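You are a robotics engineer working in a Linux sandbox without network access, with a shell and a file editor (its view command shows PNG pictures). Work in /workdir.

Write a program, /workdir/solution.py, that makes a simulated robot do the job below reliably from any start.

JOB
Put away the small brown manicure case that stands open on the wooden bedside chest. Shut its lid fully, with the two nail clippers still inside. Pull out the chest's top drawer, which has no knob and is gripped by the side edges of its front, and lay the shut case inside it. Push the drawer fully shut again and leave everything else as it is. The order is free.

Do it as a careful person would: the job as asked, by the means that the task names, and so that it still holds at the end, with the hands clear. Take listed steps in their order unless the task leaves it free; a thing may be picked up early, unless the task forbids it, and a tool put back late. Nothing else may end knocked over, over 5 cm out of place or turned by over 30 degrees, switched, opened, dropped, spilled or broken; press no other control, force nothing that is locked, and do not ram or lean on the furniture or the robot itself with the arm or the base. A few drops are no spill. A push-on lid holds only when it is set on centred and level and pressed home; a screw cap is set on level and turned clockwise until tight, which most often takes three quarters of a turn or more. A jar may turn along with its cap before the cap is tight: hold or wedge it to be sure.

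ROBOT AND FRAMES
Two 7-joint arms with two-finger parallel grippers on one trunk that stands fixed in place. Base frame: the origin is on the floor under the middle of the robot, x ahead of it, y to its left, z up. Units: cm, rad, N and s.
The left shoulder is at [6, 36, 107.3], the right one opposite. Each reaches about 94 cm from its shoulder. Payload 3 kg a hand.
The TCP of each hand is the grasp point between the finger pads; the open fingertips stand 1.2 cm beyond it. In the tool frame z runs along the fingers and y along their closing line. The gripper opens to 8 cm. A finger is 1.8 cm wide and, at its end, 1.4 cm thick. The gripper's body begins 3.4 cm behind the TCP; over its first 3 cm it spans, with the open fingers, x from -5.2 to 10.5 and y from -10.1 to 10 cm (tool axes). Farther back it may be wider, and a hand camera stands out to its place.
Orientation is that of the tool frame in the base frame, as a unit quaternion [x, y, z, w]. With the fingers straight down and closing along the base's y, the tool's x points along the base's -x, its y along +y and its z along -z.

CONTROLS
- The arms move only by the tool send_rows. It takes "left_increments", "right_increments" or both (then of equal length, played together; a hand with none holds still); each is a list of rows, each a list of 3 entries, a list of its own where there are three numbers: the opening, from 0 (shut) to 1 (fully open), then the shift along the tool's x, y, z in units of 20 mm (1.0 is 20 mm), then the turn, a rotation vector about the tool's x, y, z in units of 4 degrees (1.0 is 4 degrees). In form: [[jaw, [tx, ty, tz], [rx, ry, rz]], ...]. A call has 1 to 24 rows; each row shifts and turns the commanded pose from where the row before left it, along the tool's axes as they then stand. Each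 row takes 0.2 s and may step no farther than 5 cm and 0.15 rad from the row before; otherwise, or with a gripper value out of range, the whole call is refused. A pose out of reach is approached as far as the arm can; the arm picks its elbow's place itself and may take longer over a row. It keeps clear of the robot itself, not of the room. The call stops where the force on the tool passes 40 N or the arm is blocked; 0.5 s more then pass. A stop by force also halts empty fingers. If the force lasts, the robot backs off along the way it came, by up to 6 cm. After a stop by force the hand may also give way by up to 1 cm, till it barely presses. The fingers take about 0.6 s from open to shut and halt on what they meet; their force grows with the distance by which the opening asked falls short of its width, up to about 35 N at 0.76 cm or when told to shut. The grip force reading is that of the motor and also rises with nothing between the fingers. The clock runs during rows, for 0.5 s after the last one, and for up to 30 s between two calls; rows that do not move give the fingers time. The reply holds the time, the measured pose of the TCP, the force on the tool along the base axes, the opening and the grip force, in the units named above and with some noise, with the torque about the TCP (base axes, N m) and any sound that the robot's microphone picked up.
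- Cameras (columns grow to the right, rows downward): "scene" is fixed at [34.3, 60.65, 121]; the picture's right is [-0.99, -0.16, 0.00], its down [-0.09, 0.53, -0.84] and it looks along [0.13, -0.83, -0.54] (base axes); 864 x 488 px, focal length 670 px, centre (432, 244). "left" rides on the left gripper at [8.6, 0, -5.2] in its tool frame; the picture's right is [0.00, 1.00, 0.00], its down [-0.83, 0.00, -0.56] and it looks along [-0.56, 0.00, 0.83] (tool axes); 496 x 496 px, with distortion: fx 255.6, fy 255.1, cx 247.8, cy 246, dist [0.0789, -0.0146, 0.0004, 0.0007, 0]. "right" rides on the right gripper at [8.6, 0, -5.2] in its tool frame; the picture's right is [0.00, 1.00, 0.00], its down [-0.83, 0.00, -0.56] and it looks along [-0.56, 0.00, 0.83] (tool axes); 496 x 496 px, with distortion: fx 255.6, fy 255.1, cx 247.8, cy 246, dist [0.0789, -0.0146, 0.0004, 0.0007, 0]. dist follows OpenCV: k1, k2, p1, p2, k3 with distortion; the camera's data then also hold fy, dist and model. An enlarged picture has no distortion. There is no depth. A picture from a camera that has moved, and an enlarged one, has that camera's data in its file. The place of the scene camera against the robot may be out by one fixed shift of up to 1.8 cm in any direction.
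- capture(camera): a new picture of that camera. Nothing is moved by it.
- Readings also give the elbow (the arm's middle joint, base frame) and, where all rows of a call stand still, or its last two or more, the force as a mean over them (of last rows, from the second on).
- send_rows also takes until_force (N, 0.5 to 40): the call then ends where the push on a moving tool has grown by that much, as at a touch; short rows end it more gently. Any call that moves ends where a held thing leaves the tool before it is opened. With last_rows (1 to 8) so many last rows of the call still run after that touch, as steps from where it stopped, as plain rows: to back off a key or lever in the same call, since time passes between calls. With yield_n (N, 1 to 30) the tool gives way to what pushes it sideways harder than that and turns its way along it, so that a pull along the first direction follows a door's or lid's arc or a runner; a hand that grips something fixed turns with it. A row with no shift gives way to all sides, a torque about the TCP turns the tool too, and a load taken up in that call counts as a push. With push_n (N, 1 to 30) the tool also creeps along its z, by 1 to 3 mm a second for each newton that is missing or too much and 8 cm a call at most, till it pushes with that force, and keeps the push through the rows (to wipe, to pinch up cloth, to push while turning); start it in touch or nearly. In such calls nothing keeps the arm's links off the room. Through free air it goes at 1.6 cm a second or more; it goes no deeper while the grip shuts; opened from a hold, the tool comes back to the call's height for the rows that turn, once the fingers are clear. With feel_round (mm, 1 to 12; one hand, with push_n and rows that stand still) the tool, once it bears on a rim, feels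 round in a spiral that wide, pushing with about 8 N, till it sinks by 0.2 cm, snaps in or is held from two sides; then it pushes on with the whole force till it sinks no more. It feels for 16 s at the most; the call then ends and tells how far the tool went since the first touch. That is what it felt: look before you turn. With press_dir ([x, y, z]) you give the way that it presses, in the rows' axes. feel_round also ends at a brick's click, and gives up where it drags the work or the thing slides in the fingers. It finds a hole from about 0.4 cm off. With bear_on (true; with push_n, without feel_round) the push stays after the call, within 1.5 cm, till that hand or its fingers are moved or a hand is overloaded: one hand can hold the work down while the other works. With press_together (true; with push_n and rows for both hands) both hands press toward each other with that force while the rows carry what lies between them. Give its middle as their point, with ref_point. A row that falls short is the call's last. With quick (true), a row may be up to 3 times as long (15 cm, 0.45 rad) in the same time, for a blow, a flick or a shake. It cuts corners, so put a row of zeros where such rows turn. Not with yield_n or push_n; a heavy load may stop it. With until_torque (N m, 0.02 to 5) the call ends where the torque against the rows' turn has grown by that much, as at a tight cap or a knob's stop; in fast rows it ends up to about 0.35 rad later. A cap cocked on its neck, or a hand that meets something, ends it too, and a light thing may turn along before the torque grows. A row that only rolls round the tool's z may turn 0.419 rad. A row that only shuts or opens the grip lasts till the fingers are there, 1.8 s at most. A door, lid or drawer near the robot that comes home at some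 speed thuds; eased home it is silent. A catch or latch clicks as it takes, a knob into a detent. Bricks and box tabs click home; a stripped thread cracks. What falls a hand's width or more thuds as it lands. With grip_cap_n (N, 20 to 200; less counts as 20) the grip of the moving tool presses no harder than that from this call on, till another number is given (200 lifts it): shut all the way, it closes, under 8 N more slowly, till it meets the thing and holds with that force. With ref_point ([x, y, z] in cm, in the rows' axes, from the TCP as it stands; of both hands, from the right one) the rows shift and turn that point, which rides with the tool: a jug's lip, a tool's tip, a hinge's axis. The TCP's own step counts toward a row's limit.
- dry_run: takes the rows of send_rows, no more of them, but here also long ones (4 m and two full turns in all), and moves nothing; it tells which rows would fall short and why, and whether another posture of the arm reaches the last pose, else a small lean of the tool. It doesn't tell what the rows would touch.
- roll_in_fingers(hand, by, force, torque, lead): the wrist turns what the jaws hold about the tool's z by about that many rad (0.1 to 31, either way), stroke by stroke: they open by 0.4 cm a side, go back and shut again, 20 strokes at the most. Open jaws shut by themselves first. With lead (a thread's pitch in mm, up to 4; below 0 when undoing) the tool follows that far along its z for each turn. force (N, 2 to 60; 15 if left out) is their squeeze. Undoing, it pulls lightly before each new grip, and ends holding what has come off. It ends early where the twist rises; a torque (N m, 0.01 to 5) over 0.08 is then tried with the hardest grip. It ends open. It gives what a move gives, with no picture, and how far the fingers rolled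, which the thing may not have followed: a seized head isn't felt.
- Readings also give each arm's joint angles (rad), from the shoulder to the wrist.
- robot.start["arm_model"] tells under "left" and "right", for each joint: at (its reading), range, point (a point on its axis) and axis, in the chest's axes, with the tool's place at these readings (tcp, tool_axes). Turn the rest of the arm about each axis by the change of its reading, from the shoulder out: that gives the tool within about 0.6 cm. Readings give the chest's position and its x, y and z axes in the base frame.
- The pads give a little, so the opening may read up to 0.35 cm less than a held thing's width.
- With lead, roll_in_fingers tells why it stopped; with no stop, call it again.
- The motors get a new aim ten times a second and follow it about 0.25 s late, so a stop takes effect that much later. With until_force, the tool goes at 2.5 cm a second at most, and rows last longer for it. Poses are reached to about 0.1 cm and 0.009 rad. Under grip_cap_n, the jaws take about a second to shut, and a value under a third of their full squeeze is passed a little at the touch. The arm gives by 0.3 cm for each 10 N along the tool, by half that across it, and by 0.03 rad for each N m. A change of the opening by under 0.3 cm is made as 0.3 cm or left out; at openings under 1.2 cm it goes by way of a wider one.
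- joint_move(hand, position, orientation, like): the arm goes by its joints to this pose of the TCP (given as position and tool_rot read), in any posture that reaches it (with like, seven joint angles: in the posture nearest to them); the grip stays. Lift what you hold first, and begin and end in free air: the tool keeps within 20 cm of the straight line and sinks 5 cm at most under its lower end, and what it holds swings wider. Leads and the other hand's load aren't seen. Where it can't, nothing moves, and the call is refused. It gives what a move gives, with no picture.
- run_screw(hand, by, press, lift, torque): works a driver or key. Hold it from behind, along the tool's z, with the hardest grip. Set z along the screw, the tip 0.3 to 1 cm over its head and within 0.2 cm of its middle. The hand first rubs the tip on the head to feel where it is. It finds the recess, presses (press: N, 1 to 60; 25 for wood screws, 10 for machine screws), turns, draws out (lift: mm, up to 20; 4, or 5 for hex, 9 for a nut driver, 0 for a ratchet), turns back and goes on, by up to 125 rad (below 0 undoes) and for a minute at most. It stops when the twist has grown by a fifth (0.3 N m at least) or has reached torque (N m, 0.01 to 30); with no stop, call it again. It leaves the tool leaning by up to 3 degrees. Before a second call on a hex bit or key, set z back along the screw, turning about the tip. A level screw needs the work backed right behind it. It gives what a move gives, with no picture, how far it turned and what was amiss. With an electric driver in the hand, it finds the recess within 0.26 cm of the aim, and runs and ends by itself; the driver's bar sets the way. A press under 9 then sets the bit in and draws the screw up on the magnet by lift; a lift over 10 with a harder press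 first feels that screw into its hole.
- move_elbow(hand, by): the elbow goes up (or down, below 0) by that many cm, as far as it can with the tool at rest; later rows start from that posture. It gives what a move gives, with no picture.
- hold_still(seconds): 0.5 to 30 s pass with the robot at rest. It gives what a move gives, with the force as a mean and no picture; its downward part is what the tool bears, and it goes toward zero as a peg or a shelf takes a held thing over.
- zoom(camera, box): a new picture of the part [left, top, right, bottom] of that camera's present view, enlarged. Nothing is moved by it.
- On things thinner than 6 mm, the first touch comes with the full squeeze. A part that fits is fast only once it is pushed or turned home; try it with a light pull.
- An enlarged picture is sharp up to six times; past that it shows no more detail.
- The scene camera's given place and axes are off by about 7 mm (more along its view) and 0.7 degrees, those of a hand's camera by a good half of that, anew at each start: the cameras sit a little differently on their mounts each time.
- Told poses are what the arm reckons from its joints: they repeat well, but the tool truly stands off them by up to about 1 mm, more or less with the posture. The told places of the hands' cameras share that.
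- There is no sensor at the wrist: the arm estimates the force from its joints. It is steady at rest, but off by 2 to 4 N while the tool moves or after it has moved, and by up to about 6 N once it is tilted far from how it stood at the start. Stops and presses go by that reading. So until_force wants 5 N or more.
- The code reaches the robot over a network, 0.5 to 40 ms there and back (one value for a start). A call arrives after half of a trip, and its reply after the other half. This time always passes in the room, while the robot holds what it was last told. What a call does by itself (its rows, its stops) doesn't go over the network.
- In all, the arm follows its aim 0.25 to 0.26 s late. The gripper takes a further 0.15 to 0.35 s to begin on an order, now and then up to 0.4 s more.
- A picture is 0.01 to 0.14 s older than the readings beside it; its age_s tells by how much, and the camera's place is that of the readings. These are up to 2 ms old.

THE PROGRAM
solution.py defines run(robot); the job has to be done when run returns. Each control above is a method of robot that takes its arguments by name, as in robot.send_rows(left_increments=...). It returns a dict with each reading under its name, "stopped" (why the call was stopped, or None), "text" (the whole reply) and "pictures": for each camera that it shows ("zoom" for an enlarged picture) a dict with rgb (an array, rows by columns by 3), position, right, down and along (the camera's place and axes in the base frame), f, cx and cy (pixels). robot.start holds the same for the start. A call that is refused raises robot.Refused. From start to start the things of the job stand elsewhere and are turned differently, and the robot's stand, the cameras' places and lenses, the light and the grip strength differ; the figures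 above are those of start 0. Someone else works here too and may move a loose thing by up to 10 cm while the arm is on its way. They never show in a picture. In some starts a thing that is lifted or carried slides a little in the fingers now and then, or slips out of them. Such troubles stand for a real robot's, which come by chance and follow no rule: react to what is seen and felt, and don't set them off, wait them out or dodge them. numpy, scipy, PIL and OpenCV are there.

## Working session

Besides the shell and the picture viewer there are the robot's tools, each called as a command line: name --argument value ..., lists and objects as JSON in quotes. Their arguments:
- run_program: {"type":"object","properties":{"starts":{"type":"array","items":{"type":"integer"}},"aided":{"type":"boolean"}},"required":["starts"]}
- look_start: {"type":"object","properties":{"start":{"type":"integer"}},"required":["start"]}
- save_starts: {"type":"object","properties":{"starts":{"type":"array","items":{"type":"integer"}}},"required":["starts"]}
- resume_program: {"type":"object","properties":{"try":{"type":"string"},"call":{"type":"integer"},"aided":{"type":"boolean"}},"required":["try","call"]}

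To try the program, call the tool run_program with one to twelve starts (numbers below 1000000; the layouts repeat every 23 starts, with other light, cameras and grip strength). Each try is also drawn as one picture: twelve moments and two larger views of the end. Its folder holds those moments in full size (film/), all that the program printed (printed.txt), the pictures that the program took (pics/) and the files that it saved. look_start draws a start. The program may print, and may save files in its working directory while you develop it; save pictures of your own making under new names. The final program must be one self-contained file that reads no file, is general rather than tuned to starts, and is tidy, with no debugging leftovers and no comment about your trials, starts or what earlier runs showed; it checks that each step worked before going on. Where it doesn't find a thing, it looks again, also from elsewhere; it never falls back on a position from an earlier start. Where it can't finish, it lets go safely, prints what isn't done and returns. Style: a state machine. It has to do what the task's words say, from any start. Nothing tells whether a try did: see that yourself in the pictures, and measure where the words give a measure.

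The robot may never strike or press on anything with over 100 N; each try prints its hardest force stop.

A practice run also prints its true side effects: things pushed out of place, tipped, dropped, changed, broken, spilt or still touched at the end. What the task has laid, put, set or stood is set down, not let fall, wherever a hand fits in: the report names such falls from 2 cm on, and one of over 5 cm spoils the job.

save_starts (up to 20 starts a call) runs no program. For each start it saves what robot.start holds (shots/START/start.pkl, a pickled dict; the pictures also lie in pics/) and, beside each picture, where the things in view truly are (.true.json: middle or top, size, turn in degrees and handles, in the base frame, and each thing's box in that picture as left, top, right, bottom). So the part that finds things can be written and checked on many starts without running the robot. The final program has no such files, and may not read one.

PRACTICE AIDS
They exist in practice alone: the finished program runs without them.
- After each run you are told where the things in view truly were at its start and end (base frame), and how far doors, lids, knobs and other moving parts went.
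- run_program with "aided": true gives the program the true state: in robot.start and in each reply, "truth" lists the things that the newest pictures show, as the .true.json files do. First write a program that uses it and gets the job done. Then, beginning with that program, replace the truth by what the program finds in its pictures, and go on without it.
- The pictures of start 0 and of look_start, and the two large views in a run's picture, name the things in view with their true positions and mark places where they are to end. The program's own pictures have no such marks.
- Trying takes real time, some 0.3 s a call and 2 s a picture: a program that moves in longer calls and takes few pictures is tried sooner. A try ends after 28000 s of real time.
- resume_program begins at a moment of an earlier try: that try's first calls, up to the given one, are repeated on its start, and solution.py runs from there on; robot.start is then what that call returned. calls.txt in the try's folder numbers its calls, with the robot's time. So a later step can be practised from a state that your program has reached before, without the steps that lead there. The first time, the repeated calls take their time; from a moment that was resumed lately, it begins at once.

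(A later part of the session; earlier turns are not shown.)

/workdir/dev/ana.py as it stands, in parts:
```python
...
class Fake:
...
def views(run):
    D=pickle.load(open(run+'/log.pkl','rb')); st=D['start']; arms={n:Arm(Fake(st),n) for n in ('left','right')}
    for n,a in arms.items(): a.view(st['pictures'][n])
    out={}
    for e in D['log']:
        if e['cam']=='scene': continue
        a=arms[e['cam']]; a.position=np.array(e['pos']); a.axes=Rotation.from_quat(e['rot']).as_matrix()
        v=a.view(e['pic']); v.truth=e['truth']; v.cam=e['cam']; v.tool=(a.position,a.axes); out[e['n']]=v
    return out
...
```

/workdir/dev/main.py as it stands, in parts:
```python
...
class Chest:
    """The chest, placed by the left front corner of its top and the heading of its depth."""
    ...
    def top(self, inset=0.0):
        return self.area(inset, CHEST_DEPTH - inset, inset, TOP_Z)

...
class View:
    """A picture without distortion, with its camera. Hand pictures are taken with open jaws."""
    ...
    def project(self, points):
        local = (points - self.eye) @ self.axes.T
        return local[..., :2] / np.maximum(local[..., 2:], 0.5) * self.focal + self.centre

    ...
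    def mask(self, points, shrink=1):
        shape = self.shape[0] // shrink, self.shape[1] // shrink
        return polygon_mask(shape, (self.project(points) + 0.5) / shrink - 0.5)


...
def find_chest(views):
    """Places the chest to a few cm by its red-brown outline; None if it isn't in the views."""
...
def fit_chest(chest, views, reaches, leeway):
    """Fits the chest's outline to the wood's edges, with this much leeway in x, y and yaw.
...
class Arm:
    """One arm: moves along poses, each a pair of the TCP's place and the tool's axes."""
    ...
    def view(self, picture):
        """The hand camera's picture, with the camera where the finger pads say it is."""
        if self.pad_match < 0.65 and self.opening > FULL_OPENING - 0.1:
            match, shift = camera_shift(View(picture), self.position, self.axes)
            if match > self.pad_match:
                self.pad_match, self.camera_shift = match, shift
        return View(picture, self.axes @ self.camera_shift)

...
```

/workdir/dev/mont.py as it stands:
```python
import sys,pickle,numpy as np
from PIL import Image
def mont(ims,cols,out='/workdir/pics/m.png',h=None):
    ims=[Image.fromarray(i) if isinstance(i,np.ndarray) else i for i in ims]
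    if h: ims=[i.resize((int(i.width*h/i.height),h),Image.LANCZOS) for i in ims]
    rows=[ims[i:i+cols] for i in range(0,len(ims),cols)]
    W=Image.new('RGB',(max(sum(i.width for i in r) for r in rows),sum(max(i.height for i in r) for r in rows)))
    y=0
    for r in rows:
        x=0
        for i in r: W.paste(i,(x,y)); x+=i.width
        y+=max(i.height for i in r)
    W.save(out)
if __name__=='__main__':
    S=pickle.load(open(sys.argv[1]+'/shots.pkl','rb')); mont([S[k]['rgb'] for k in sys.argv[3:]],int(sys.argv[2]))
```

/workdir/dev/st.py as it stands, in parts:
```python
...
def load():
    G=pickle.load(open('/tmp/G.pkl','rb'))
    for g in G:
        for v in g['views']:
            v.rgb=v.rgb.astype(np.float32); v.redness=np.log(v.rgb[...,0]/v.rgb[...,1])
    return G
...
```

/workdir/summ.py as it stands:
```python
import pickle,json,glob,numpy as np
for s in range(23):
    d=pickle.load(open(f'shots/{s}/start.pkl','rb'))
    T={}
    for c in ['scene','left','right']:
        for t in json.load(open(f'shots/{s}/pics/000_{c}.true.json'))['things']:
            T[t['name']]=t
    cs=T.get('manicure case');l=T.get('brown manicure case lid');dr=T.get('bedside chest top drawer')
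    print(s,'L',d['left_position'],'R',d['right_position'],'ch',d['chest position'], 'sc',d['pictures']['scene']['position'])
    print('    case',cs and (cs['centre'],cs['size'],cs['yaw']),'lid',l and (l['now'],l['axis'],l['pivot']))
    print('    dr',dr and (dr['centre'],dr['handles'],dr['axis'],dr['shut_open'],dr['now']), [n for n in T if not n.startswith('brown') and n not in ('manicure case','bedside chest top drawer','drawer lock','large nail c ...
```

run_program --starts '[304,309,313,330,345,368,400,411]'

```text
start 304: the program ran to its end; ended at 151 s after 73 calls; force stops 0; side effects: none; picture: runs/021_start304/film.png
truly, at the start (base frame, cm): brown manicure case lid middle [76.0, 19.0, 63.4], turned to 85.1 degrees (shut 0.0, open 180.0); bedside chest top drawer middle [84.2, 27.5, 47.0], slid to 0.0 (shut 0.0, open 33.0); manicure case middle [77.2, 15.6, 59.6], turned 19.0 degrees; brown set ear pick elastic middle [75.9, 18.7, 64.2], slid to -0.0 (shut 0.0, open 0.6); brown set tweezers elastic middle [75.9, 18.8, 63.0], slid to -0.0 (shut 0.0, open 0.6); brown set file elastic middle [75.9, 18.8, 61.7], slid to -0.0 (shut 0.0, open 0.6); brown set small clipper elastic middle [75.4, 16.4, 59.7], slid to 0.24 (shut 0.0, open 0.6); brown set small nail clipper lever middle [75.8, 16.6, 59.8], turned to -0.0 degrees (shut 0.0, open 174.0); brown set small nail clipper jaw middle [75.7, 16.5, 59.7], turned to -0.0 degrees (shut 0.0, open 2.0); small nail clipper middle [75.2, 16.4, 59.5], turned 19.0 degrees; brown set spare elastic middle [75.8, 15.2, 59.4], slid to -0.0 (shut 0.0, open 0.6); brown set large clipper elastic middle [76.3, 13.9, 59.7], slid to 0.24 (shut 0.0, open 0.6); brown set large nail clipper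 lever middle [76.7, 14.0, 59.8], turned to -0.0 degrees (shut 0.0, open 174.0); brown set large nail clipper jaw middle [76.6, 14.0, 59.7], turned to -0.0 degrees (shut 0.0, open 2.0); large nail clipper middle [76.1, 13.8, 59.5], turned 19.0 degrees; brown case clasp button middle [78.2, 12.6, 59.9], slid to -0.0 (shut 0.0, open 0.2)
truly, at the end (base frame, cm): brown manicure case lid middle [77.0, 30.0, 46.1], turned to 1.0 degrees (shut 0.0, open 180.0); bedside chest top drawer middle [84.2, 27.5, 47.0], slid to -0.0 (shut 0.0, open 33.0); manicure case middle [77.0, 30.0, 44.8], turned 45.0 degrees; drawer lock middle [86.4, 0.4, 52.9], turned to -0.0 degrees (shut 0.0, open 90.0); desk lamp middle [58.1, -74.9, 97.8], turned -37.0 degrees; desk lamp cord middle [70.9, -64.9, 78.4]
truly, parts that move: brown manicure case lid turns from 0 (shut) to 180 (open) degrees: 85.1 at the start, 0 to 85.1 on the way, 1 at the end; bedside chest top drawer slides from 0 (shut) to 330 (open) mm: 0 at the start, 0 to 248.1 on the way, -0 at the end; brown set ear pick elastic slides from 0 (shut) to 6 (open) mm: -0 at the start, -0 to -0 on the way, -0 at the end; brown set tweezers elastic slides from 0 (shut) to 6 (open) mm: -0 at the start, -0 to -0 on the way, -0 at the end; brown set file elastic slides from 0 (shut) to 6 (open) mm: -0 at the start, -0 to -0 on the way, -0 at the end; brown set small clipper elastic slides from 0 (shut) to 6 (open) mm: 2.4 at the start, 2.4 to 2.4 on the way, 2.4 at the end; brown set small nail clipper lever turns from 0 (shut) to 174 (open) degrees: -0 at the start, -0 to -0 on the way, -0 at the end; brown set small nail clipper jaw turns from 0 (shut) to 2 (open) degrees: -0 at the start, -0 to -0 on the way, -0 at the end
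The shut case lies in the shut drawer.

start 309: the program ran to its end; ended at 65 s after 38 calls; force stops 0; side effects: none; picture: runs/021_start309/film.png
truly, at the start (base frame, cm): brown manicure case lid middle [68.0, -24.5, 63.4], turned to 85.1 degrees (shut 0.0, open 180.0); bedside chest top drawer middle [78.9, -20.1, 47.0], slid to 0.0 (shut 0.0, open 33.0); manicure case middle [67.4, -21.0, 59.6], turned -171.0 degrees; drawer lock middle [61.3, -40.9, 52.9], turned to -0.0 degrees (shut 0.0, open 90.0); brown set ear pick elastic middle [68.1, -24.2, 64.2], slid to -0.0 (shut 0.0, open 0.6); brown set tweezers elastic middle [68.1, -24.3, 63.0], slid to -0.0 (shut 0.0, open 0.6); brown set file elastic middle [68.1, -24.4, 61.7], slid to -0.0 (shut 0.0, open 0.6); brown set small nail clipper lever middle [68.6, -22.1, 59.8], turned to -0.0 degrees (shut 0.0, open 174.0); brown set small nail clipper jaw middle [68.7, -22.1, 59.7], turned to -0.0 degrees (shut 0.0, open 2.0); brown set small clipper elastic middle [69.0, -22.0, 59.7], slid to 0.24 (shut 0.0, open 0.6); small nail clipper middle [69.2, -22.0, 59.5], turned -171.0 degrees; brown set spare elastic middle [68.8, -20.8, 59.4], slid to -0.0 (shut 0.0, open 0.6); brown set large nail clipper lever middle [68.2, -19.5, 59.8], turned to -0.0 degrees (shut 0.0, open 174.0); brown set large nail clipper jaw middle [68.3, -19.4, 59.7], turned to -0.0 degrees (shut 0.0, open 2.0); brown set large clipper elastic middle [68.6, -19.4, 59.7], slid to 0.24 (shut 0.0, open 0.6); brown case clasp button middle [66.8, -17.8, 59.9], slid to -0.0 (shut 0.0, open 0.2)
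truly, at the end (base frame, cm): brown manicure case lid middle [68.0, -24.5, 63.4], turned to 85.1 degrees (shut 0.0, open 180.0); bedside chest top drawer middle [78.9, -20.1, 47.0], slid to 0.0 (shut 0.0, open 33.0); manicure case middle [67.4, -21.0, 59.6], turned -171.0 degrees; ear pick middle [87.8, -23.5, 59.2], turned -106.0 degrees; brown set ear pick elastic middle [68.1, -24.2, 64.2], slid to -0.0 (shut 0.0, open 0.6); brown set tweezers elastic middle [68.1, -24.3, 63.0], slid to -0.0 (shut 0.0, open 0.6); brown set file elastic middle [68.1, -24.4, 61.7], slid to -0.0 (shut 0.0, open 0.6); brown set small clipper elastic middle [69.0, -22.0, 59.7], slid to 0.24 (shut 0.0, open 0.6); brown set small nail clipper lever middle [68.6, -22.1, 59.8], turned to -0.0 degrees (shut 0.0, open 174.0); small nail clipper middle [69.2, -22.0, 59.5], turned -171.0 degrees; brown set small nail clipper jaw middle [68.7, -22.1, 59.7], turned to -0.0 degrees (shut 0.0, open 2.0); brown set spare elastic middle [68.8, -20.8, 59.4], slid to -0.0 (shut 0.0, open 0.6); brown set large clipper elastic middle [68.6, -19.4, 59.7], slid to 0.24 (shut 0.0, open 0.6); brown set large nail clipper lever middle [68.2, -19.5, 59.8], turned to -0.0 degrees (shut 0.0, open 174.0); large nail clipper middle [68.8, -19.4, 59.5], turned -171.0 degrees; brown set large nail clipper jaw middle [68.3, -19.4, 59.7], turned to -0.0 degrees (shut 0.0, open 2.0)
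truly, parts that move: brown manicure case lid turns from 0 (shut) to 180 (open) degrees: 85.1 at the start, 85.1 to 85.1 on the way, 85.1 at the end; bedside chest top drawer slides from 0 (shut) to 330 (open) mm: 0 at the start, 0 to 0 on the way, 0 at the end; drawer lock turns from 0 (shut) to 90 (open) degrees: -0 at the start, -0 to -0 on the way, -0 at the end; brown set ear pick elastic slides from 0 (shut) to 6 (open) mm: -0 at the start, -0 to -0 on the way, -0 at the end; brown set tweezers elastic slides from 0 (shut) to 6 (open) mm: -0 at the start, -0 to -0 on the way, -0 at the end; brown set file elastic slides from 0 (shut) to 6 (open) mm: -0 at the start, -0 to -0 on the way, -0 at the end; brown set small nail clipper lever turns from 0 (shut) to 174 (open) degrees: -0 at the start, -0 to -0 on the way, -0 at the end; brown set small nail clipper jaw turns from 0 (shut) to 2 (open) degrees: -0 at the start, -0 to -0 on the way, -0 at the end
shut_lid: the place is out of reach
shut_lid: the place is out of reach
shut_lid: the place is out of reach
shut_lid: the place is out of reach
shut_lid: the place is out of reach
shut_lid: the place is out of reach
shut_lid: the place is out of reach
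Not done: the lid is not shut; the case has not been laid in the drawer

start 313: the program ran to its end; ended at 160 s after 76 calls; force stops 0; side effects: none; picture: runs/021_start313/film.png
truly, at the start (base frame, cm): brown manicure case lid middle [73.4, -24.6, 63.4], turned to 85.1 degrees (shut 0.0, open 180.0); bedside chest top drawer middle [78.9, -20.1, 47.0], slid to 0.0 (shut 0.0, open 33.0); manicure case middle [71.7, -21.5, 59.6], turned -152.0 degrees; drawer lock middle [61.4, -40.9, 52.9], turned to -0.0 degrees (shut 0.0, open 90.0); brown set pusher elastic middle [73.4, -24.2, 65.2], slid to -0.0 (shut 0.0, open 0.6); brown set ear pick elastic middle [73.4, -24.3, 64.2], slid to -0.0 (shut 0.0, open 0.6); brown set tweezers elastic middle [73.5, -24.4, 63.0], slid to -0.0 (shut 0.0, open 0.6); brown set file elastic middle [73.5, -24.5, 61.7], slid to -0.0 (shut 0.0, open 0.6); brown set small nail clipper lever middle [73.2, -22.2, 59.8], turned to -0.0 degrees (shut 0.0, open 174.0); brown set small nail clipper jaw middle [73.3, -22.2, 59.7], turned to -0.0 degrees (shut 0.0, open 2.0); brown set small clipper elastic middle [73.6, -22.0, 59.7], slid to 0.24 (shut 0.0, open 0.6); brown case clasp button middle [70.2, -18.7, 59.9], slid to -0.0 (shut 0.0, open 0.2); small nail clipper middle [73.8, -21.9, 59.5], turned -152.0 degrees; brown set large nail clipper lever middle [72.0, -19.8, 59.8], turned to -0.0 degrees (shut 0.0, open 174.0); brown set large nail clipper jaw middle [72.1, -19.7, 59.7], turned to -0.0 degrees (shut 0.0, open 2.0); brown set spare elastic middle [73.0, -20.8, 59.4], slid to -0.0 (shut 0.0, open 0.6)
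truly, at the end (base frame, cm): bedside chest top drawer middle [78.9, -20.1, 47.0], slid to 0.0 (shut 0.0, open 33.0); ear pick middle [85.1, -23.5, 59.2], turned -105.0 degrees; drawer lock middle [61.4, -40.9, 52.9], turned to -0.0 degrees (shut 0.0, open 90.0)
truly, parts that move: brown manicure case lid turns from 0 (shut) to 180 (open) degrees: 85.1 at the start, 0 to 85.1 on the way, 1 at the end; bedside chest top drawer slides from 0 (shut) to 330 (open) mm: 0 at the start, 0 to 248.4 on the way, 0 at the end; drawer lock turns from 0 (shut) to 90 (open) degrees: -0 at the start, -0 to -0 on the way, -0 at the end; brown set pusher elastic slides from 0 (shut) to 6 (open) mm: -0 at the start, -0 to -0 on the way, -0 at the end; brown set ear pick elastic slides from 0 (shut) to 6 (open) mm: -0 at the start, -0 to -0 on the way, -0 at the end; brown set tweezers elastic slides from 0 (shut) to 6 (open) mm: -0 at the start, -0 to -0 on the way, -0 at the end; brown set file elastic slides from 0 (shut) to 6 (open) mm: -0 at the start, -0 to -0 on the way, -0 at the end; brown set small nail clipper lever turns from 0 (shut) to 174 (open) degrees: -0 at the start, -0 to -0 on the way, -0 at the end
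The shut case lies in the shut drawer.

start 330: the program ran to its end; ended at 158 s after 73 calls; force stops 0; side effects: none; picture: runs/021_start330/film.png
truly, at the start (base frame, cm): brown manicure case lid middle [71.1, 5.8, 63.4], turned to 85.1 degrees (shut 0.0, open 180.0); bedside chest top drawer middle [77.1, 20.4, 47.0], slid to 0.0 (shut 0.0, open 33.0); manicure case middle [68.4, 8.1, 59.6], turned -131.0 degrees; brown set pusher elastic middle [70.9, 6.1, 65.2], slid to -0.0 (shut 0.0, open 0.6); brown set ear pick elastic middle [71.0, 6.1, 64.2], slid to -0.0 (shut 0.0, open 0.6); brown set tweezers elastic middle [71.1, 6.0, 63.0], slid to -0.0 (shut 0.0, open 0.6); brown set file elastic middle [71.1, 6.0, 61.7], slid to -0.0 (shut 0.0, open 0.6); brown set small nail clipper lever middle [70.1, 8.0, 59.8], turned to -0.0 degrees (shut 0.0, open 174.0); brown case clasp button middle [66.0, 10.2, 59.9], slid to -0.0 (shut 0.0, open 0.2); brown set small nail clipper jaw middle [70.1, 8.1, 59.7], turned to -0.0 degrees (shut 0.0, open 2.0); brown set small clipper elastic middle [70.4, 8.3, 59.7], slid to 0.24 (shut 0.0, open 0.6); brown set large nail clipper lever middle [68.1, 9.8, 59.8], turned to -0.0 degrees (shut 0.0, open 174.0); brown set large nail clipper jaw middle [68.1, 9.9, 59.7], turned to -0.0 degrees (shut 0.0, open 2.0); small nail clipper middle [70.5, 8.4, 59.5], turned -131.0 degrees; brown set spare elastic middle [69.4, 9.2, 59.4], slid to -0.0 (shut 0.0, open 0.6); brown set large clipper elastic middle [68.3, 10.1, 59.7], slid to 0.24 (shut 0.0, open 0.6)
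truly, at the end (base frame, cm): brown manicure case lid middle [72.5, 20.4, 46.1], turned to 1.0 degrees (shut 0.0, open 180.0); bedside chest top drawer middle [77.1, 20.4, 47.0], slid to -0.0 (shut 0.0, open 33.0); manicure case middle [72.5, 20.4, 44.8], turned -135.0 degrees; drawer lock middle [79.4, -6.7, 52.9], turned to -0.0 degrees (shut 0.0, open 90.0); brown case clasp button middle [70.2, 22.7, 45.1], slid to -0.0 (shut 0.0, open 0.2); desk lamp middle [51.0, -82.0, 97.8], turned -37.0 degrees
truly, parts that move: brown manicure case lid turns from 0 (shut) to 180 (open) degrees: 85.1 at the start, 0 to 85.1 on the way, 1 at the end; bedside chest top drawer slides from 0 (shut) to 330 (open) mm: 0 at the start, 0 to 247.8 on the way, -0 at the end; brown set pusher elastic slides from 0 (shut) to 6 (open) mm: -0 at the start, -0 to -0 on the way, -0 at the end; brown set ear pick elastic slides from 0 (shut) to 6 (open) mm: -0 at the start, -0 to -0 on the way, -0 at the end; brown set tweezers elastic slides from 0 (shut) to 6 (open) mm: -0 at the start, -0 to -0 on the way, -0 at the end; brown set file elastic slides from 0 (shut) to 6 (open) mm: -0 at the start, -0 to -0 on the way, -0 at the end; brown set small nail clipper lever turns from 0 (shut) to 174 (open) degrees: -0 at the start, -0 to -0 on the way, -0 at the end; brown case clasp button slides from 0 (shut) to 2 (open) mm: -0 at the start, -0 to -0 on the way, -0 at the end
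The shut case lies in the shut drawer.

start 345: the program ran to its end; ended at 161 s after 75 calls; force stops 0; side effects: none; picture: runs/021_start345/film.png
truly, at the start (base frame, cm): brown manicure case lid middle [70.2, -23.9, 63.4], turned to 85.1 degrees (shut 0.0, open 180.0); bedside chest top drawer middle [78.9, -25.1, 47.0], slid to 0.0 (shut 0.0, open 33.0); manicure case middle [72.1, -26.9, 59.6], turned 32.0 degrees; brown set small clipper elastic middle [70.1, -26.5, 59.7], slid to 0.24 (shut 0.0, open 0.6); brown set small nail clipper lever middle [70.5, -26.3, 59.8], turned to -0.0 degrees (shut 0.0, open 174.0); brown set spare elastic middle [70.8, -27.6, 59.4], slid to -0.0 (shut 0.0, open 0.6); brown set large clipper elastic middle [71.6, -28.8, 59.7], slid to 0.24 (shut 0.0, open 0.6); large nail clipper middle [71.4, -28.9, 59.5], turned 32.0 degrees; brown set large nail clipper lever middle [71.9, -28.6, 59.8], turned to -0.0 degrees (shut 0.0, open 174.0); brown set large nail clipper jaw middle [71.8, -28.7, 59.7], turned to -0.0 degrees (shut 0.0, open 2.0); drawer lock middle [61.4, -45.9, 52.9], turned to -0.0 degrees (shut 0.0, open 90.0)
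truly, at the end (base frame, cm): bedside chest top drawer middle [78.9, -25.1, 47.0], slid to 0.0 (shut 0.0, open 33.0); drawer lock middle [61.4, -45.9, 52.9], turned to -0.0 degrees (shut 0.0, open 90.0); ear pick middle [85.6, -28.5, 59.2], turned -105.0 degrees
truly, parts that move: brown manicure case lid turns from 0 (shut) to 180 (open) degrees: 85.1 at the start, -0 to 85.1 on the way, 1 at the end; bedside chest top drawer slides from 0 (shut) to 330 (open) mm: 0 at the start, 0 to 249.6 on the way, 0 at the end; brown set small clipper elastic slides from 0 (shut) to 6 (open) mm: 2.4 at the start, 2.4 to 2.4 on the way, 2.4 at the end; brown set small nail clipper lever turns from 0 (shut) to 174 (open) degrees: -0 at the start, -0 to -0 on the way, -0 at the end; brown set spare elastic slides from 0 (shut) to 6 (open) mm: -0 at the start, -0 to -0 on the way, -0 at the end; brown set large clipper elastic slides from 0 (shut) to 6 (open) mm: 2.4 at the start, 2.4 to 2.4 on the way, 2.4 at the end; brown set large nail clipper lever turns from 0 (shut) to 174 (open) degrees: -0 at the start, -0 to -0 on the way, -0 at the end; brown set large nail clipper jaw turns from 0 (shut) to 2 (open) degrees: -0 at the start, -0 to -0 on the way, -0 at the end
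The shut case lies in the shut drawer.

start 368: the program ran to its end; ended at 156 s after 73 calls; force stops 0; side effects: none; picture: runs/021_start368/film.png
truly, at the start (base frame, cm): brown manicure case lid middle [70.2, -23.9, 63.4], turned to 85.1 degrees (shut 0.0, open 180.0); bedside chest top drawer middle [78.9, -25.1, 47.0], slid to 0.0 (shut 0.0, open 33.0); manicure case middle [72.1, -26.9, 59.6], turned 32.0 degrees; brown set small clipper elastic middle [70.1, -26.6, 59.7], slid to 0.24 (shut 0.0, open 0.6); brown set large clipper elastic middle [71.6, -28.8, 59.7], slid to 0.24 (shut 0.0, open 0.6); small nail clipper middle [70.0, -26.6, 59.5], turned 32.0 degrees; large nail clipper middle [71.4, -29.0, 59.5], turned 32.0 degrees; brown set small nail clipper lever middle [70.5, -26.3, 59.8], turned to -0.0 degrees (shut 0.0, open 174.0); brown set spare elastic middle [70.8, -27.7, 59.4], slid to -0.0 (shut 0.0, open 0.6); brown set small nail clipper jaw middle [70.4, -26.4, 59.7], turned to -0.0 degrees (shut 0.0, open 2.0); brown set large nail clipper lever middle [71.9, -28.6, 59.8], turned to -0.0 degrees (shut 0.0, open 174.0); brown set large nail clipper jaw middle [71.8, -28.7, 59.7], turned to -0.0 degrees (shut 0.0, open 2.0); drawer lock middle [61.3, -45.9, 52.9], turned to -0.0 degrees (shut 0.0, open 90.0); brown case clasp button middle [73.7, -29.6, 59.9], slid to -0.0 (shut 0.0, open 0.2); ear pick middle [85.6, -28.5, 59.2], turned -106.0 degrees
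truly, at the end (base frame, cm): bedside chest top drawer middle [78.9, -25.1, 47.0], slid to 0.0 (shut 0.0, open 33.0); drawer lock middle [61.3, -45.9, 52.9], turned to -0.0 degrees (shut 0.0, open 90.0); ear pick middle [85.6, -28.5, 59.2], turned -106.0 degrees
truly, parts that move: brown manicure case lid turns from 0 (shut) to 180 (open) degrees: 85.1 at the start, 0 to 85.1 on the way, 1 at the end; bedside chest top drawer slides from 0 (shut) to 330 (open) mm: 0 at the start, 0 to 247.6 on the way, 0 at the end; brown set small clipper elastic slides from 0 (shut) to 6 (open) mm: 2.4 at the start, 2.4 to 2.4 on the way, 2.4 at the end; brown set large clipper elastic slides from 0 (shut) to 6 (open) mm: 2.4 at the start, 2.4 to 2.4 on the way, 2.4 at the end; brown set small nail clipper lever turns from 0 (shut) to 174 (open) degrees: -0 at the start, -0 to -0 on the way, -0 at the end; brown set spare elastic slides from 0 (shut) to 6 (open) mm: -0 at the start, -0 to -0 on the way, -0 at the end; brown set small nail clipper jaw turns from 0 (shut) to 2 (open) degrees: -0 at the start, -0 to -0 on the way, -0 at the end; brown set large nail clipper lever turns from 0 (shut) to 174 (open) degrees: -0 at the start, -0 to -0 on the way, -0 at the end
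The shut case lies in the shut drawer.

start 400: the program ran to its end; ended at 160 s after 75 calls; force stops 0; side effects: none; picture: runs/021_start400/film.png
truly, at the start (base frame, cm): brown manicure case lid middle [81.6, -26.0, 63.4], turned to 85.1 degrees (shut 0.0, open 180.0); bedside chest top drawer middle [83.9, -25.1, 47.0], slid to 0.0 (shut 0.0, open 33.0); manicure case middle [78.6, -27.9, 59.6], turned -58.0 degrees; drawer lock middle [66.4, -45.9, 52.9], turned to -0.0 degrees (shut 0.0, open 90.0); brown case clasp button middle [75.9, -29.5, 59.9], slid to -0.0 (shut 0.0, open 0.2); brown set large nail clipper lever middle [76.9, -27.7, 59.8], turned to -0.0 degrees (shut 0.0, open 174.0); brown set large clipper elastic middle [76.7, -27.3, 59.7], slid to 0.24 (shut 0.0, open 0.6); brown set large nail clipper jaw middle [76.8, -27.6, 59.7], turned to -0.0 degrees (shut 0.0, open 2.0); large nail clipper middle [76.6, -27.2, 59.5], turned -58.0 degrees; brown set pusher elastic middle [81.2, -26.0, 65.2], slid to -0.0 (shut 0.0, open 0.6); brown set ear pick elastic middle [81.3, -26.0, 64.2], slid to -0.0 (shut 0.0, open 0.6); brown set spare elastic middle [77.9, -26.6, 59.4], slid to -0.0 (shut 0.0, open 0.6); brown set tweezers elastic middle [81.4, -25.9, 63.0], slid to -0.0 (shut 0.0, open 0.6); brown set small nail clipper lever middle [79.2, -26.3, 59.8], turned to -0.0 degrees (shut 0.0, open 174.0); brown set small clipper elastic middle [79.0, -25.9, 59.7], slid to 0.24 (shut 0.0, open 0.6); brown set small nail clipper jaw middle [79.1, -26.2, 59.7], turned to -0.0 degrees (shut 0.0, open 2.0)
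truly, at the end (base frame, cm): bedside chest top drawer middle [83.9, -25.1, 47.0], slid to 0.0 (shut 0.0, open 33.0); drawer lock middle [66.4, -45.9, 52.9], turned to -0.0 degrees (shut 0.0, open 90.0); ear pick middle [95.6, -28.5, 59.2], turned -105.0 degrees
truly, parts that move: brown manicure case lid turns from 0 (shut) to 180 (open) degrees: 85.1 at the start, 0 to 85.1 on the way, 1 at the end; bedside chest top drawer slides from 0 (shut) to 330 (open) mm: 0 at the start, 0 to 253.4 on the way, 0 at the end; drawer lock turns from 0 (shut) to 90 (open) degrees: -0 at the start, -0 to -0 on the way, -0 at the end; brown case clasp button slides from 0 (shut) to 2 (open) mm: -0 at the start, -0 to -0 on the way, -0 at the end; brown set large nail clipper lever turns from 0 (shut) to 174 (open) degrees: -0 at the start, -0 to -0 on the way, -0 at the end; brown set large clipper elastic slides from 0 (shut) to 6 (open) mm: 2.4 at the start, 2.4 to 2.4 on the way, 2.4 at the end; brown set large nail clipper jaw turns from 0 (shut) to 2 (open) degrees: -0 at the start, -0 to -0 on the way, -0 at the end; brown set pusher elastic slides from 0 (shut) to 6 (open) mm: -0 at the start, -0 to -0 on the way, -0 at the end
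The shut case lies in the shut drawer.

start 411: the program ran to its end; ended at 161 s after 72 calls; force stops 0; side effects: none; picture: runs/021_start411/film.png
truly, at the start (base frame, cm): brown manicure case lid middle [78.5, -22.8, 63.4], turned to 85.1 degrees (shut 0.0, open 180.0); bedside chest top drawer middle [78.9, -20.1, 47.0], slid to 0.0 (shut 0.0, open 33.0); manicure case middle [74.9, -22.6, 59.6], turned -94.0 degrees; drawer lock middle [61.4, -40.9, 52.9], turned to -0.0 degrees (shut 0.0, open 90.0); brown set pusher elastic middle [78.1, -22.6, 65.2], slid to -0.0 (shut 0.0, open 0.6); brown case clasp button middle [71.7, -22.4, 59.9], slid to -0.0 (shut 0.0, open 0.2); brown set ear pick elastic middle [78.2, -22.6, 64.2], slid to -0.0 (shut 0.0, open 0.6); brown set tweezers elastic middle [78.3, -22.6, 63.0], slid to -0.0 (shut 0.0, open 0.6); brown set large nail clipper lever middle [73.6, -21.5, 59.8], turned to -0.0 degrees (shut 0.0, open 174.0); brown set large nail clipper jaw middle [73.6, -21.3, 59.7], turned to -0.0 degrees (shut 0.0, open 2.0); brown set large clipper elastic middle [73.7, -21.0, 59.7], slid to 0.24 (shut 0.0, open 0.6); large nail clipper middle [73.7, -20.8, 59.5], turned -94.0 degrees; brown set file elastic middle [78.4, -22.6, 61.7], slid to -0.0 (shut 0.0, open 0.6); brown set spare elastic middle [75.1, -21.1, 59.4], slid to -0.0 (shut 0.0, open 0.6); brown set small nail clipper lever middle [76.3, -21.7, 59.8], turned to -0.0 degrees (shut 0.0, open 174.0); brown set small nail clipper jaw middle [76.3, -21.6, 59.7], turned to -0.0 degrees (shut 0.0, open 2.0)
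truly, at the end (base frame, cm): bedside chest top drawer middle [78.9, -20.1, 47.0], slid to -0.0 (shut 0.0, open 33.0)
truly, parts that move: brown manicure case lid turns from 0 (shut) to 180 (open) degrees: 85.1 at the start, 0.1 to 85.1 on the way, 1 at the end; bedside chest top drawer slides from 0 (shut) to 330 (open) mm: 0 at the start, 0 to 249.3 on the way, -0 at the end; drawer lock turns from 0 (shut) to 90 (open) degrees: -0 at the start, -0 to -0 on the way, -0 at the end; brown set pusher elastic slides from 0 (shut) to 6 (open) mm: -0 at the start, -0 to -0 on the way, -0 at the end; brown case clasp button slides from 0 (shut) to 2 (open) mm: -0 at the start, -0 to -0 on the way, -0 at the end; brown set ear pick elastic slides from 0 (shut) to 6 (open) mm: -0 at the start, -0 to -0 on the way, -0 at the end; brown set tweezers elastic slides from 0 (shut) to 6 (open) mm: -0 at the start, -0 to -0 on the way, -0 at the end; brown set large nail clipper lever turns from 0 (shut) to 174 (open) degrees: -0 at the start, -0 to -0 on the way, -0 at the end
The shut case lies in the shut drawer.
```

```bash
cd /workdir/dev; python summ.py 021 | cut -c1-170 | grep -v EXC; head -32 ../runs/021_start309/log.txt | sed -E 's/ el \[[^]]*\]//' | cut -c1-200; grep CHEST ../runs/018_start217/log.txt
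```

```text
021_start304 L5 SiLiOOiPYiDF t 150.6 iou 0.95 lid 84.8,84.2,1.1,0.6,0.6 err  ['click'] z 45.82 cal 0.66 2
021_start309 L10 SiLiLiLiLiLiLiLiF t 65.1 iou 0.79 lid 76.8,114.6,123.8,114.6,108.9,110.0,107.7,110.0,107.1 err  [] z cal 0.69 2
021_start313 L14 SiLiOOiPYiDF t 160.1 iou 0.94 lid 84.8,84.2,0.6,0.6,0.6 err  ['click'] z 45.82 cal 0.68 2
021_start330 L8 SiLiOOiPYiDF t 157.8 iou 0.97 lid 84.2,83.7,0.0,0.0,0.0 err  ['click', 'thud'] z 45.83 cal 0.75 2
021_start345 L0 SiLiOOiPYiDF t 160.9 iou 0.93 lid 85.4,84.8,0.0,0.0,1.7 err  ['click'] z 46.46 cal 0.75 2
021_start368 L0 SiLiOOiPYiDF t 156.5 iou 0.93 lid 85.9,85.9,2.3,1.1,3.4 err  ['click'] z 45.93 cal 0.68 2
021_start400 L9 SiLiOOiPYiDF t 159.6 iou 0.94 lid 82.5,83.7,2.3,3.4,2.9 err  ['click'] z 45.85 cal 0.67 2
021_start411 L20 SiLiOOiPYiDF t 160.7 iou 0.94 lid 83.7,83.1,0.0,0.0,0.0 err  ['click'] z 45.78 cal 0.72 2
  CAL 0.69 [ 0.21  0.2  -0.03]
  CAL 0.73 [-0.16  0.32 -0.01]
STATE survey
1 t 3.7 left 12  [43.92, 35.96, 92.36] F [0.2, -0.2, -0.7] o 7.99 q [ 0.1  -0.24 -0.11  2.78 -0.04  0.61  0.03] 
2 t 6.8 right 13  [80.82, -21.69, 83.11] F [0.8, -0.1, 0.0] o 7.99 q [ 0.32  0.99 -0.19  1.18  0.19  0.99  1.11] 
3 capture right
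4 t 11.8 right 22  [80.8, -21.66, 83.08] F [1.3, 0.0, 0.2] o 7.99 q [ 0.05  0.99  0.22  1.18 -0.22  1.   -1.1 ] 
5 capture right
  CHEST n=2 71.81 3.09 0.90 {0, 1, 3} 
  CASE n=2 111.77 -17.05 yaw 4.0 lid 76.8 z 59.1 iou 0.794  (0.4s)
STATE inspect
  PLAN [-1.0, -1.0, -1.0, -1.0, -1.0, -1.0, -1.0, -1.0, -1.0, -1.0, -1.0, -1.0, -1.0, -1.0, 0.03, 0.28] ('right', 'lean 0', 'slack 0.28', None) (0.0s)
6 t 15.2 right 8  [82.23, -22.27, 73.06] F [1.6, -0.4, 0.0] o 7.99 q [ 0.12  1.26  0.1   0.93 -0.12  0.96 -0.56] 
7 capture right
  PLAN [-1.0, -1.0, -1.0, -1.0, -1.0, -1.0, -1.0, -1.0, -1.0, -1.0, -1.0, -1.0, -1.0, -1.0, 0.03, 0.28] ('right', 'lean 0', 'slack 0.28', None) (0.0s)
8 t 18.3 right 12  [82.27, -22.31, 73.09] F [0.0, 0.3, 0.1] o 7.99 q [ 0.22  1.25 -0.08  0.94  0.1   0.95  0.56] 
9 capture right
  CASE n=2 111.39 -28.80 yaw 358.6 lid 114.6 z 59.1 iou 0.860  (0.4s)
STATE shut_lid
  PLAN [-1.0, -1.0, -1.0, -1.0, -1.0, -1.0, -1.0, -1.0, -1.0, -1.0] None (0.0s)
  EXC Setback('the place is out of reach')
STATE inspect
  PLAN [-1.0, -1.0, -1.0, -1.0, -1.0, -1.0, -1.0, -1.0, -1.0, -1.0, -1.0, -1.0, -1.0, -1.0, 0.26] ('right', 'lean 0', 'slack 0.26', None) (0.0s)
10 t 21.6 right 12  [83.42, -30.64, 73.09] F [0.9, 0.3, -0.5] o 7.99 q [ 0.02  1.26  0.08  0.92 -0.1   0.96 -0.56] 
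11 capture right
  PLAN [-1.0, -1.0, -1.0, -1.0, -1.0, -1.0, -1.0, -1.0, -1.0, -1.0, -1.0, -1.0, -1.0, -1.0, 0.26] ('right', 'lean 0', 'slack 0.26', None) (0.0s)
12 t 24.6 right 12  [83.39, -30.62, 73.07] F [0.7, 0.4, -0.9] o 7.99 q [ 0.12  1.26 -0.1   0.93  0.11  0.95  0.56] 
13 capture right
  CASE n=2 111.82 -15.25 yaw 3.4 lid 123.8 z 59.1 iou 0.845  (0.3s)
STATE shut_lid
  PLAN [-1.0, -1.0, -1.0, -1.0, -1.0, -1.0, -1.0, -1.0, -1.0, -1.0] None (0.0s)
  EXC Setback('the place is out of reach')
  CHEST n=2 59.64 3.30 0.04 {0, 1, 2, 3} ERR back -0.26 right -0.80 yaw 0.04
  CHEST n=1 59.93 3.10 0.04 {3, 4} ERR back 0.03 right -0.60 yaw 0.04
```

View /workdir/runs/021_start309/film.png

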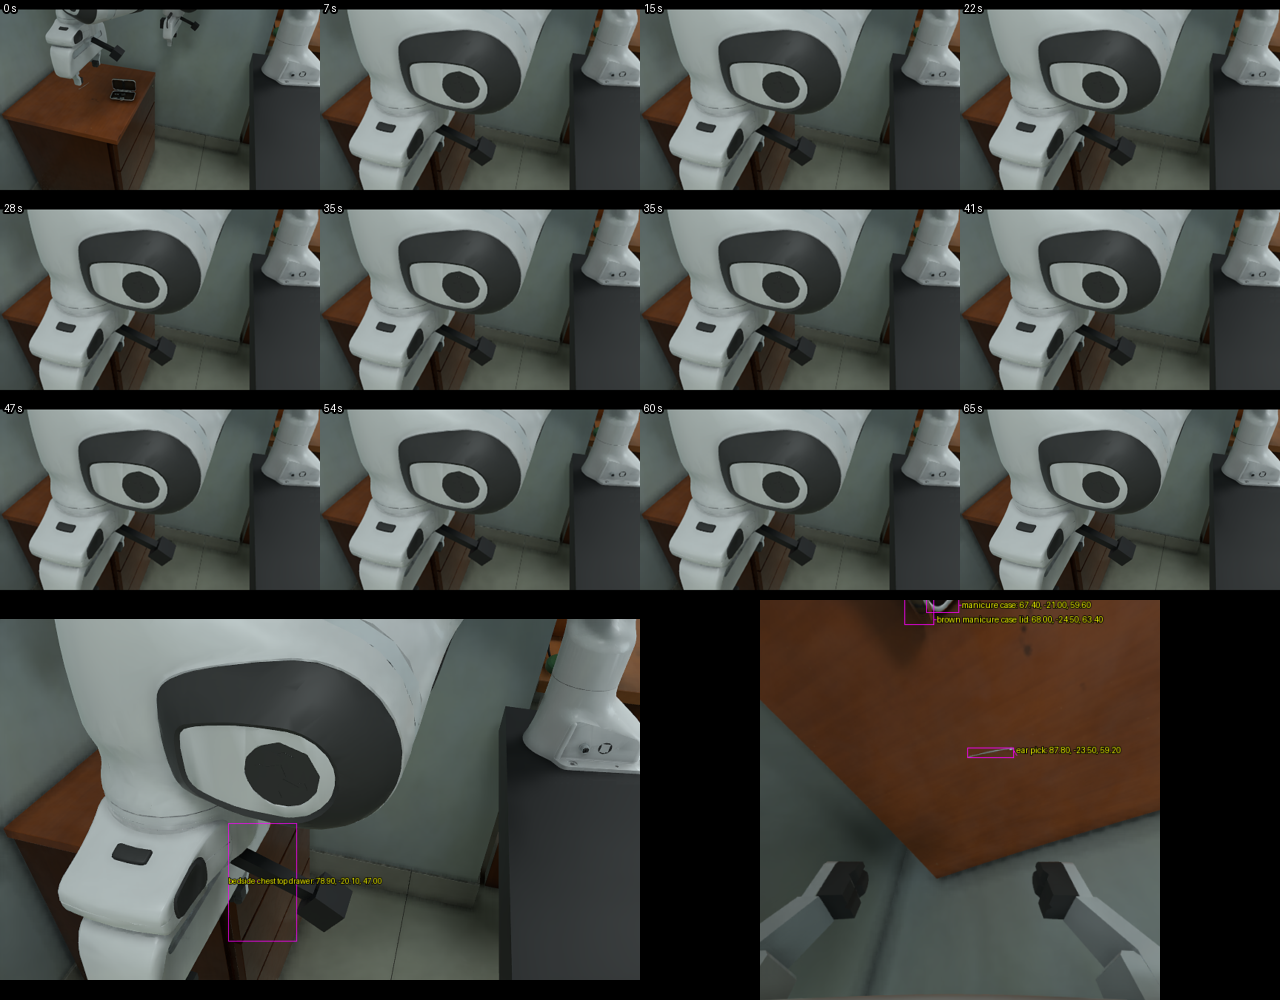

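```bash
cd /workdir/dev; cat > t5.py <<'E'
from ana import *
run='../runs/021_start309'
D=pickle.load(open(run+'/log.pkl','rb')); st=D['start']; V=views(run)
arms=[Arm(Fake(st),n) for n in ('left','right')]
R=[View(st['pictures']['scene'])]+[a.view(st['pictures'][a.name]) for a in arms]
c0=find_chest(R); c1=find_chest(R+[V[3],V[5]]); c2,e=fit_chest(c1,[V[3],V[5]],(4,1.5,.8),(5,5,.2)); t=Chest(59.9,3.1,0)
for c in (c0,c1,c2): print(c.x,c.y,math.degrees(c.yaw))
ims=[]
for v in R+[V[3],V[5]]:
    im=np.clip((v.rgb-6)*1.6,0,255).astype(np.uint8).copy(); w=np.repeat((np.clip((v.redness-0.3)/0.15,0,1)*255).astype(np.uint8)[...,None],3,2).copy()
    for c,col in ((c0,(255,0,0)),(c1,(255,255,0)),(t,(0,255,0))):
        for i in (im,w): cv2.polylines(i,[np.round(v.project(c.top())).astype(np.int32)],True,col,2)
    ims.append((im,w)); print(np.median(v.redness[v.mask(t.top())&v.clear]))
mont([a for a,b in ims]+[b for a,b in ims],5,h=280)
E
python t5.py
```

```text
70.34725011392467 2.995885407509167 -3.580986219567645
75.52060353290116 5.15146322423508 -11.378871658248253
71.80781191009716 3.089901464543578 0.9049015840220955
0.5506098
0.40118313
0.41999406
0.46441522
0.4420084
```

View /workdir/pics/m.png

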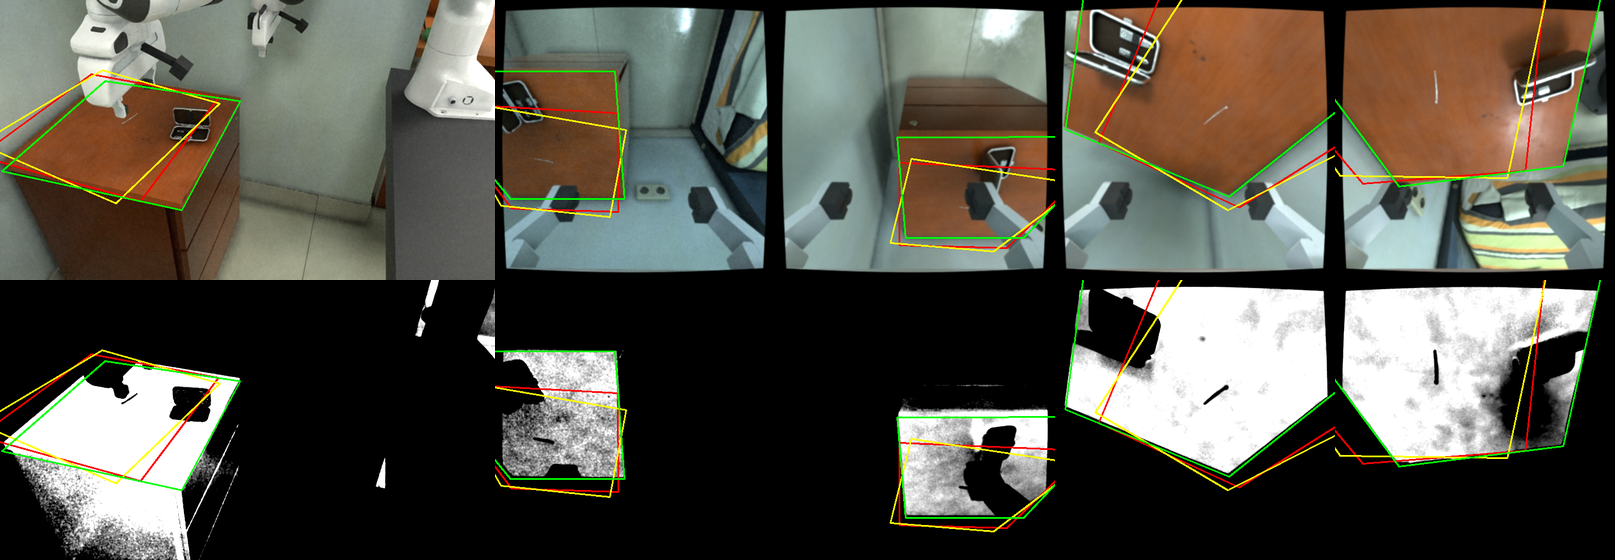

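save_starts --starts '[309,601,602,603,604,605,606,607,608,609,610,611,612,613,614,615,616,617,618,619]'

```text
shots/309: start.pkl, pics/000_scene.true.json, pics/000_right.true.json, pics/000_left.true.json
shots/601: start.pkl, pics/000_scene.true.json, pics/000_right.true.json, pics/000_left.true.json
shots/602: start.pkl, pics/000_scene.true.json, pics/000_right.true.json, pics/000_left.true.json
shots/603: start.pkl, pics/000_scene.true.json, pics/000_right.true.json, pics/000_left.true.json
shots/604: start.pkl, pics/000_scene.true.json, pics/000_right.true.json, pics/000_left.true.json
shots/605: start.pkl, pics/000_scene.true.json, pics/000_right.true.json, pics/000_left.true.json
shots/606: start.pkl, pics/000_scene.true.json, pics/000_right.true.json, pics/000_left.true.json
shots/607: start.pkl, pics/000_scene.true.json, pics/000_right.true.json, pics/000_left.true.json
shots/608: start.pkl, pics/000_scene.true.json, pics/000_right.true.json, pics/000_left.true.json
shots/609: start.pkl, pics/000_scene.true.json, pics/000_right.true.json, pics/000_left.true.json
shots/610: start.pkl, pics/000_scene.true.json, pics/000_right.true.json, pics/000_left.true.json
shots/611: start.pkl, pics/000_scene.true.json, pics/000_right.true.json, pics/000_left.true.json
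shots/612: start.pkl, pics/000_scene.true.json, pics/000_right.true.json, pics/000_left.true.json
shots/613: start.pkl, pics/000_scene.true.json, pics/000_right.true.json, pics/000_left.true.json
shots/614: start.pkl, pics/000_scene.true.json, pics/000_right.true.json, pics/000_left.true.json
shots/615: start.pkl, pics/000_scene.true.json, pics/000_right.true.json, pics/000_left.true.json
shots/616: start.pkl, pics/000_scene.true.json, pics/000_right.true.json, pics/000_left.true.json
shots/617: start.pkl, pics/000_scene.true.json, pics/000_right.true.json, pics/000_left.true.json
shots/618: start.pkl, pics/000_scene.true.json, pics/000_right.true.json, pics/000_left.true.json
shots/619: start.pkl, pics/000_scene.true.json, pics/000_right.true.json, pics/000_left.true.json
```

save_starts --starts '[620,621,622,623,624,625,626,627,628,629,630,631,632,633,634,635,636,637,638,639]'

```text
shots/620: start.pkl, pics/000_scene.true.json, pics/000_right.true.json, pics/000_left.true.json
shots/621: start.pkl, pics/000_scene.true.json, pics/000_right.true.json, pics/000_left.true.json
shots/622: start.pkl, pics/000_scene.true.json, pics/000_right.true.json, pics/000_left.true.json
shots/623: start.pkl, pics/000_scene.true.json, pics/000_right.true.json, pics/000_left.true.json
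shots/624: start.pkl, pics/000_scene.true.json, pics/000_right.true.json, pics/000_left.true.json
shots/625: start.pkl, pics/000_scene.true.json, pics/000_right.true.json, pics/000_left.true.json
shots/626: start.pkl, pics/000_scene.true.json, pics/000_right.true.json, pics/000_left.true.json
shots/627: start.pkl, pics/000_scene.true.json, pics/000_right.true.json, pics/000_left.true.json
shots/628: start.pkl, pics/000_scene.true.json, pics/000_right.true.json, pics/000_left.true.json
shots/629: start.pkl, pics/000_scene.true.json, pics/000_right.true.json, pics/000_left.true.json
shots/630: start.pkl, pics/000_scene.true.json, pics/000_right.true.json, pics/000_left.true.json
shots/631: start.pkl, pics/000_scene.true.json, pics/000_right.true.json, pics/000_left.true.json
shots/632: start.pkl, pics/000_scene.true.json, pics/000_right.true.json, pics/000_left.true.json
shots/633: start.pkl, pics/000_scene.true.json, pics/000_right.true.json, pics/000_left.true.json
shots/634: start.pkl, pics/000_scene.true.json, pics/000_right.true.json, pics/000_left.true.json
shots/635: start.pkl, pics/000_scene.true.json, pics/000_right.true.json, pics/000_left.true.json
shots/636: start.pkl, pics/000_scene.true.json, pics/000_right.true.json, pics/000_left.true.json
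shots/637: start.pkl, pics/000_scene.true.json, pics/000_right.true.json, pics/000_left.true.json
shots/638: start.pkl, pics/000_scene.true.json, pics/000_right.true.json, pics/000_left.true.json
shots/639: start.pkl, pics/000_scene.true.json, pics/000_right.true.json, pics/000_left.true.json
```

save_starts --starts '[640,641,642,643,644,645,646,647,648,649,650,651,652,653,654,655,656,657,658,659]'

```text
shots/640: start.pkl, pics/000_scene.true.json, pics/000_right.true.json, pics/000_left.true.json
shots/641: start.pkl, pics/000_scene.true.json, pics/000_right.true.json, pics/000_left.true.json
shots/642: start.pkl, pics/000_scene.true.json, pics/000_right.true.json, pics/000_left.true.json
shots/643: start.pkl, pics/000_scene.true.json, pics/000_right.true.json, pics/000_left.true.json
shots/644: start.pkl, pics/000_scene.true.json, pics/000_right.true.json, pics/000_left.true.json
shots/645: start.pkl, pics/000_scene.true.json, pics/000_right.true.json, pics/000_left.true.json
shots/646: start.pkl, pics/000_scene.true.json, pics/000_right.true.json, pics/000_left.true.json
shots/647: start.pkl, pics/000_scene.true.json, pics/000_right.true.json, pics/000_left.true.json
shots/648: start.pkl, pics/000_scene.true.json, pics/000_right.true.json, pics/000_left.true.json
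shots/649: start.pkl, pics/000_scene.true.json, pics/000_right.true.json, pics/000_left.true.json
shots/650: start.pkl, pics/000_scene.true.json, pics/000_right.true.json, pics/000_left.true.json
shots/651: start.pkl, pics/000_scene.true.json, pics/000_right.true.json, pics/000_left.true.json
shots/652: start.pkl, pics/000_scene.true.json, pics/000_right.true.json, pics/000_left.true.json
shots/653: start.pkl, pics/000_scene.true.json, pics/000_right.true.json, pics/000_left.true.json
shots/654: start.pkl, pics/000_scene.true.json, pics/000_right.true.json, pics/000_left.true.json
shots/655: start.pkl, pics/000_scene.true.json, pics/000_right.true.json, pics/000_left.true.json
shots/656: start.pkl, pics/000_scene.true.json, pics/000_right.true.json, pics/000_left.true.json
shots/657: start.pkl, pics/000_scene.true.json, pics/000_right.true.json, pics/000_left.true.json
shots/658: start.pkl, pics/000_scene.true.json, pics/000_right.true.json, pics/000_left.true.json
shots/659: start.pkl, pics/000_scene.true.json, pics/000_right.true.json, pics/000_left.true.json
```

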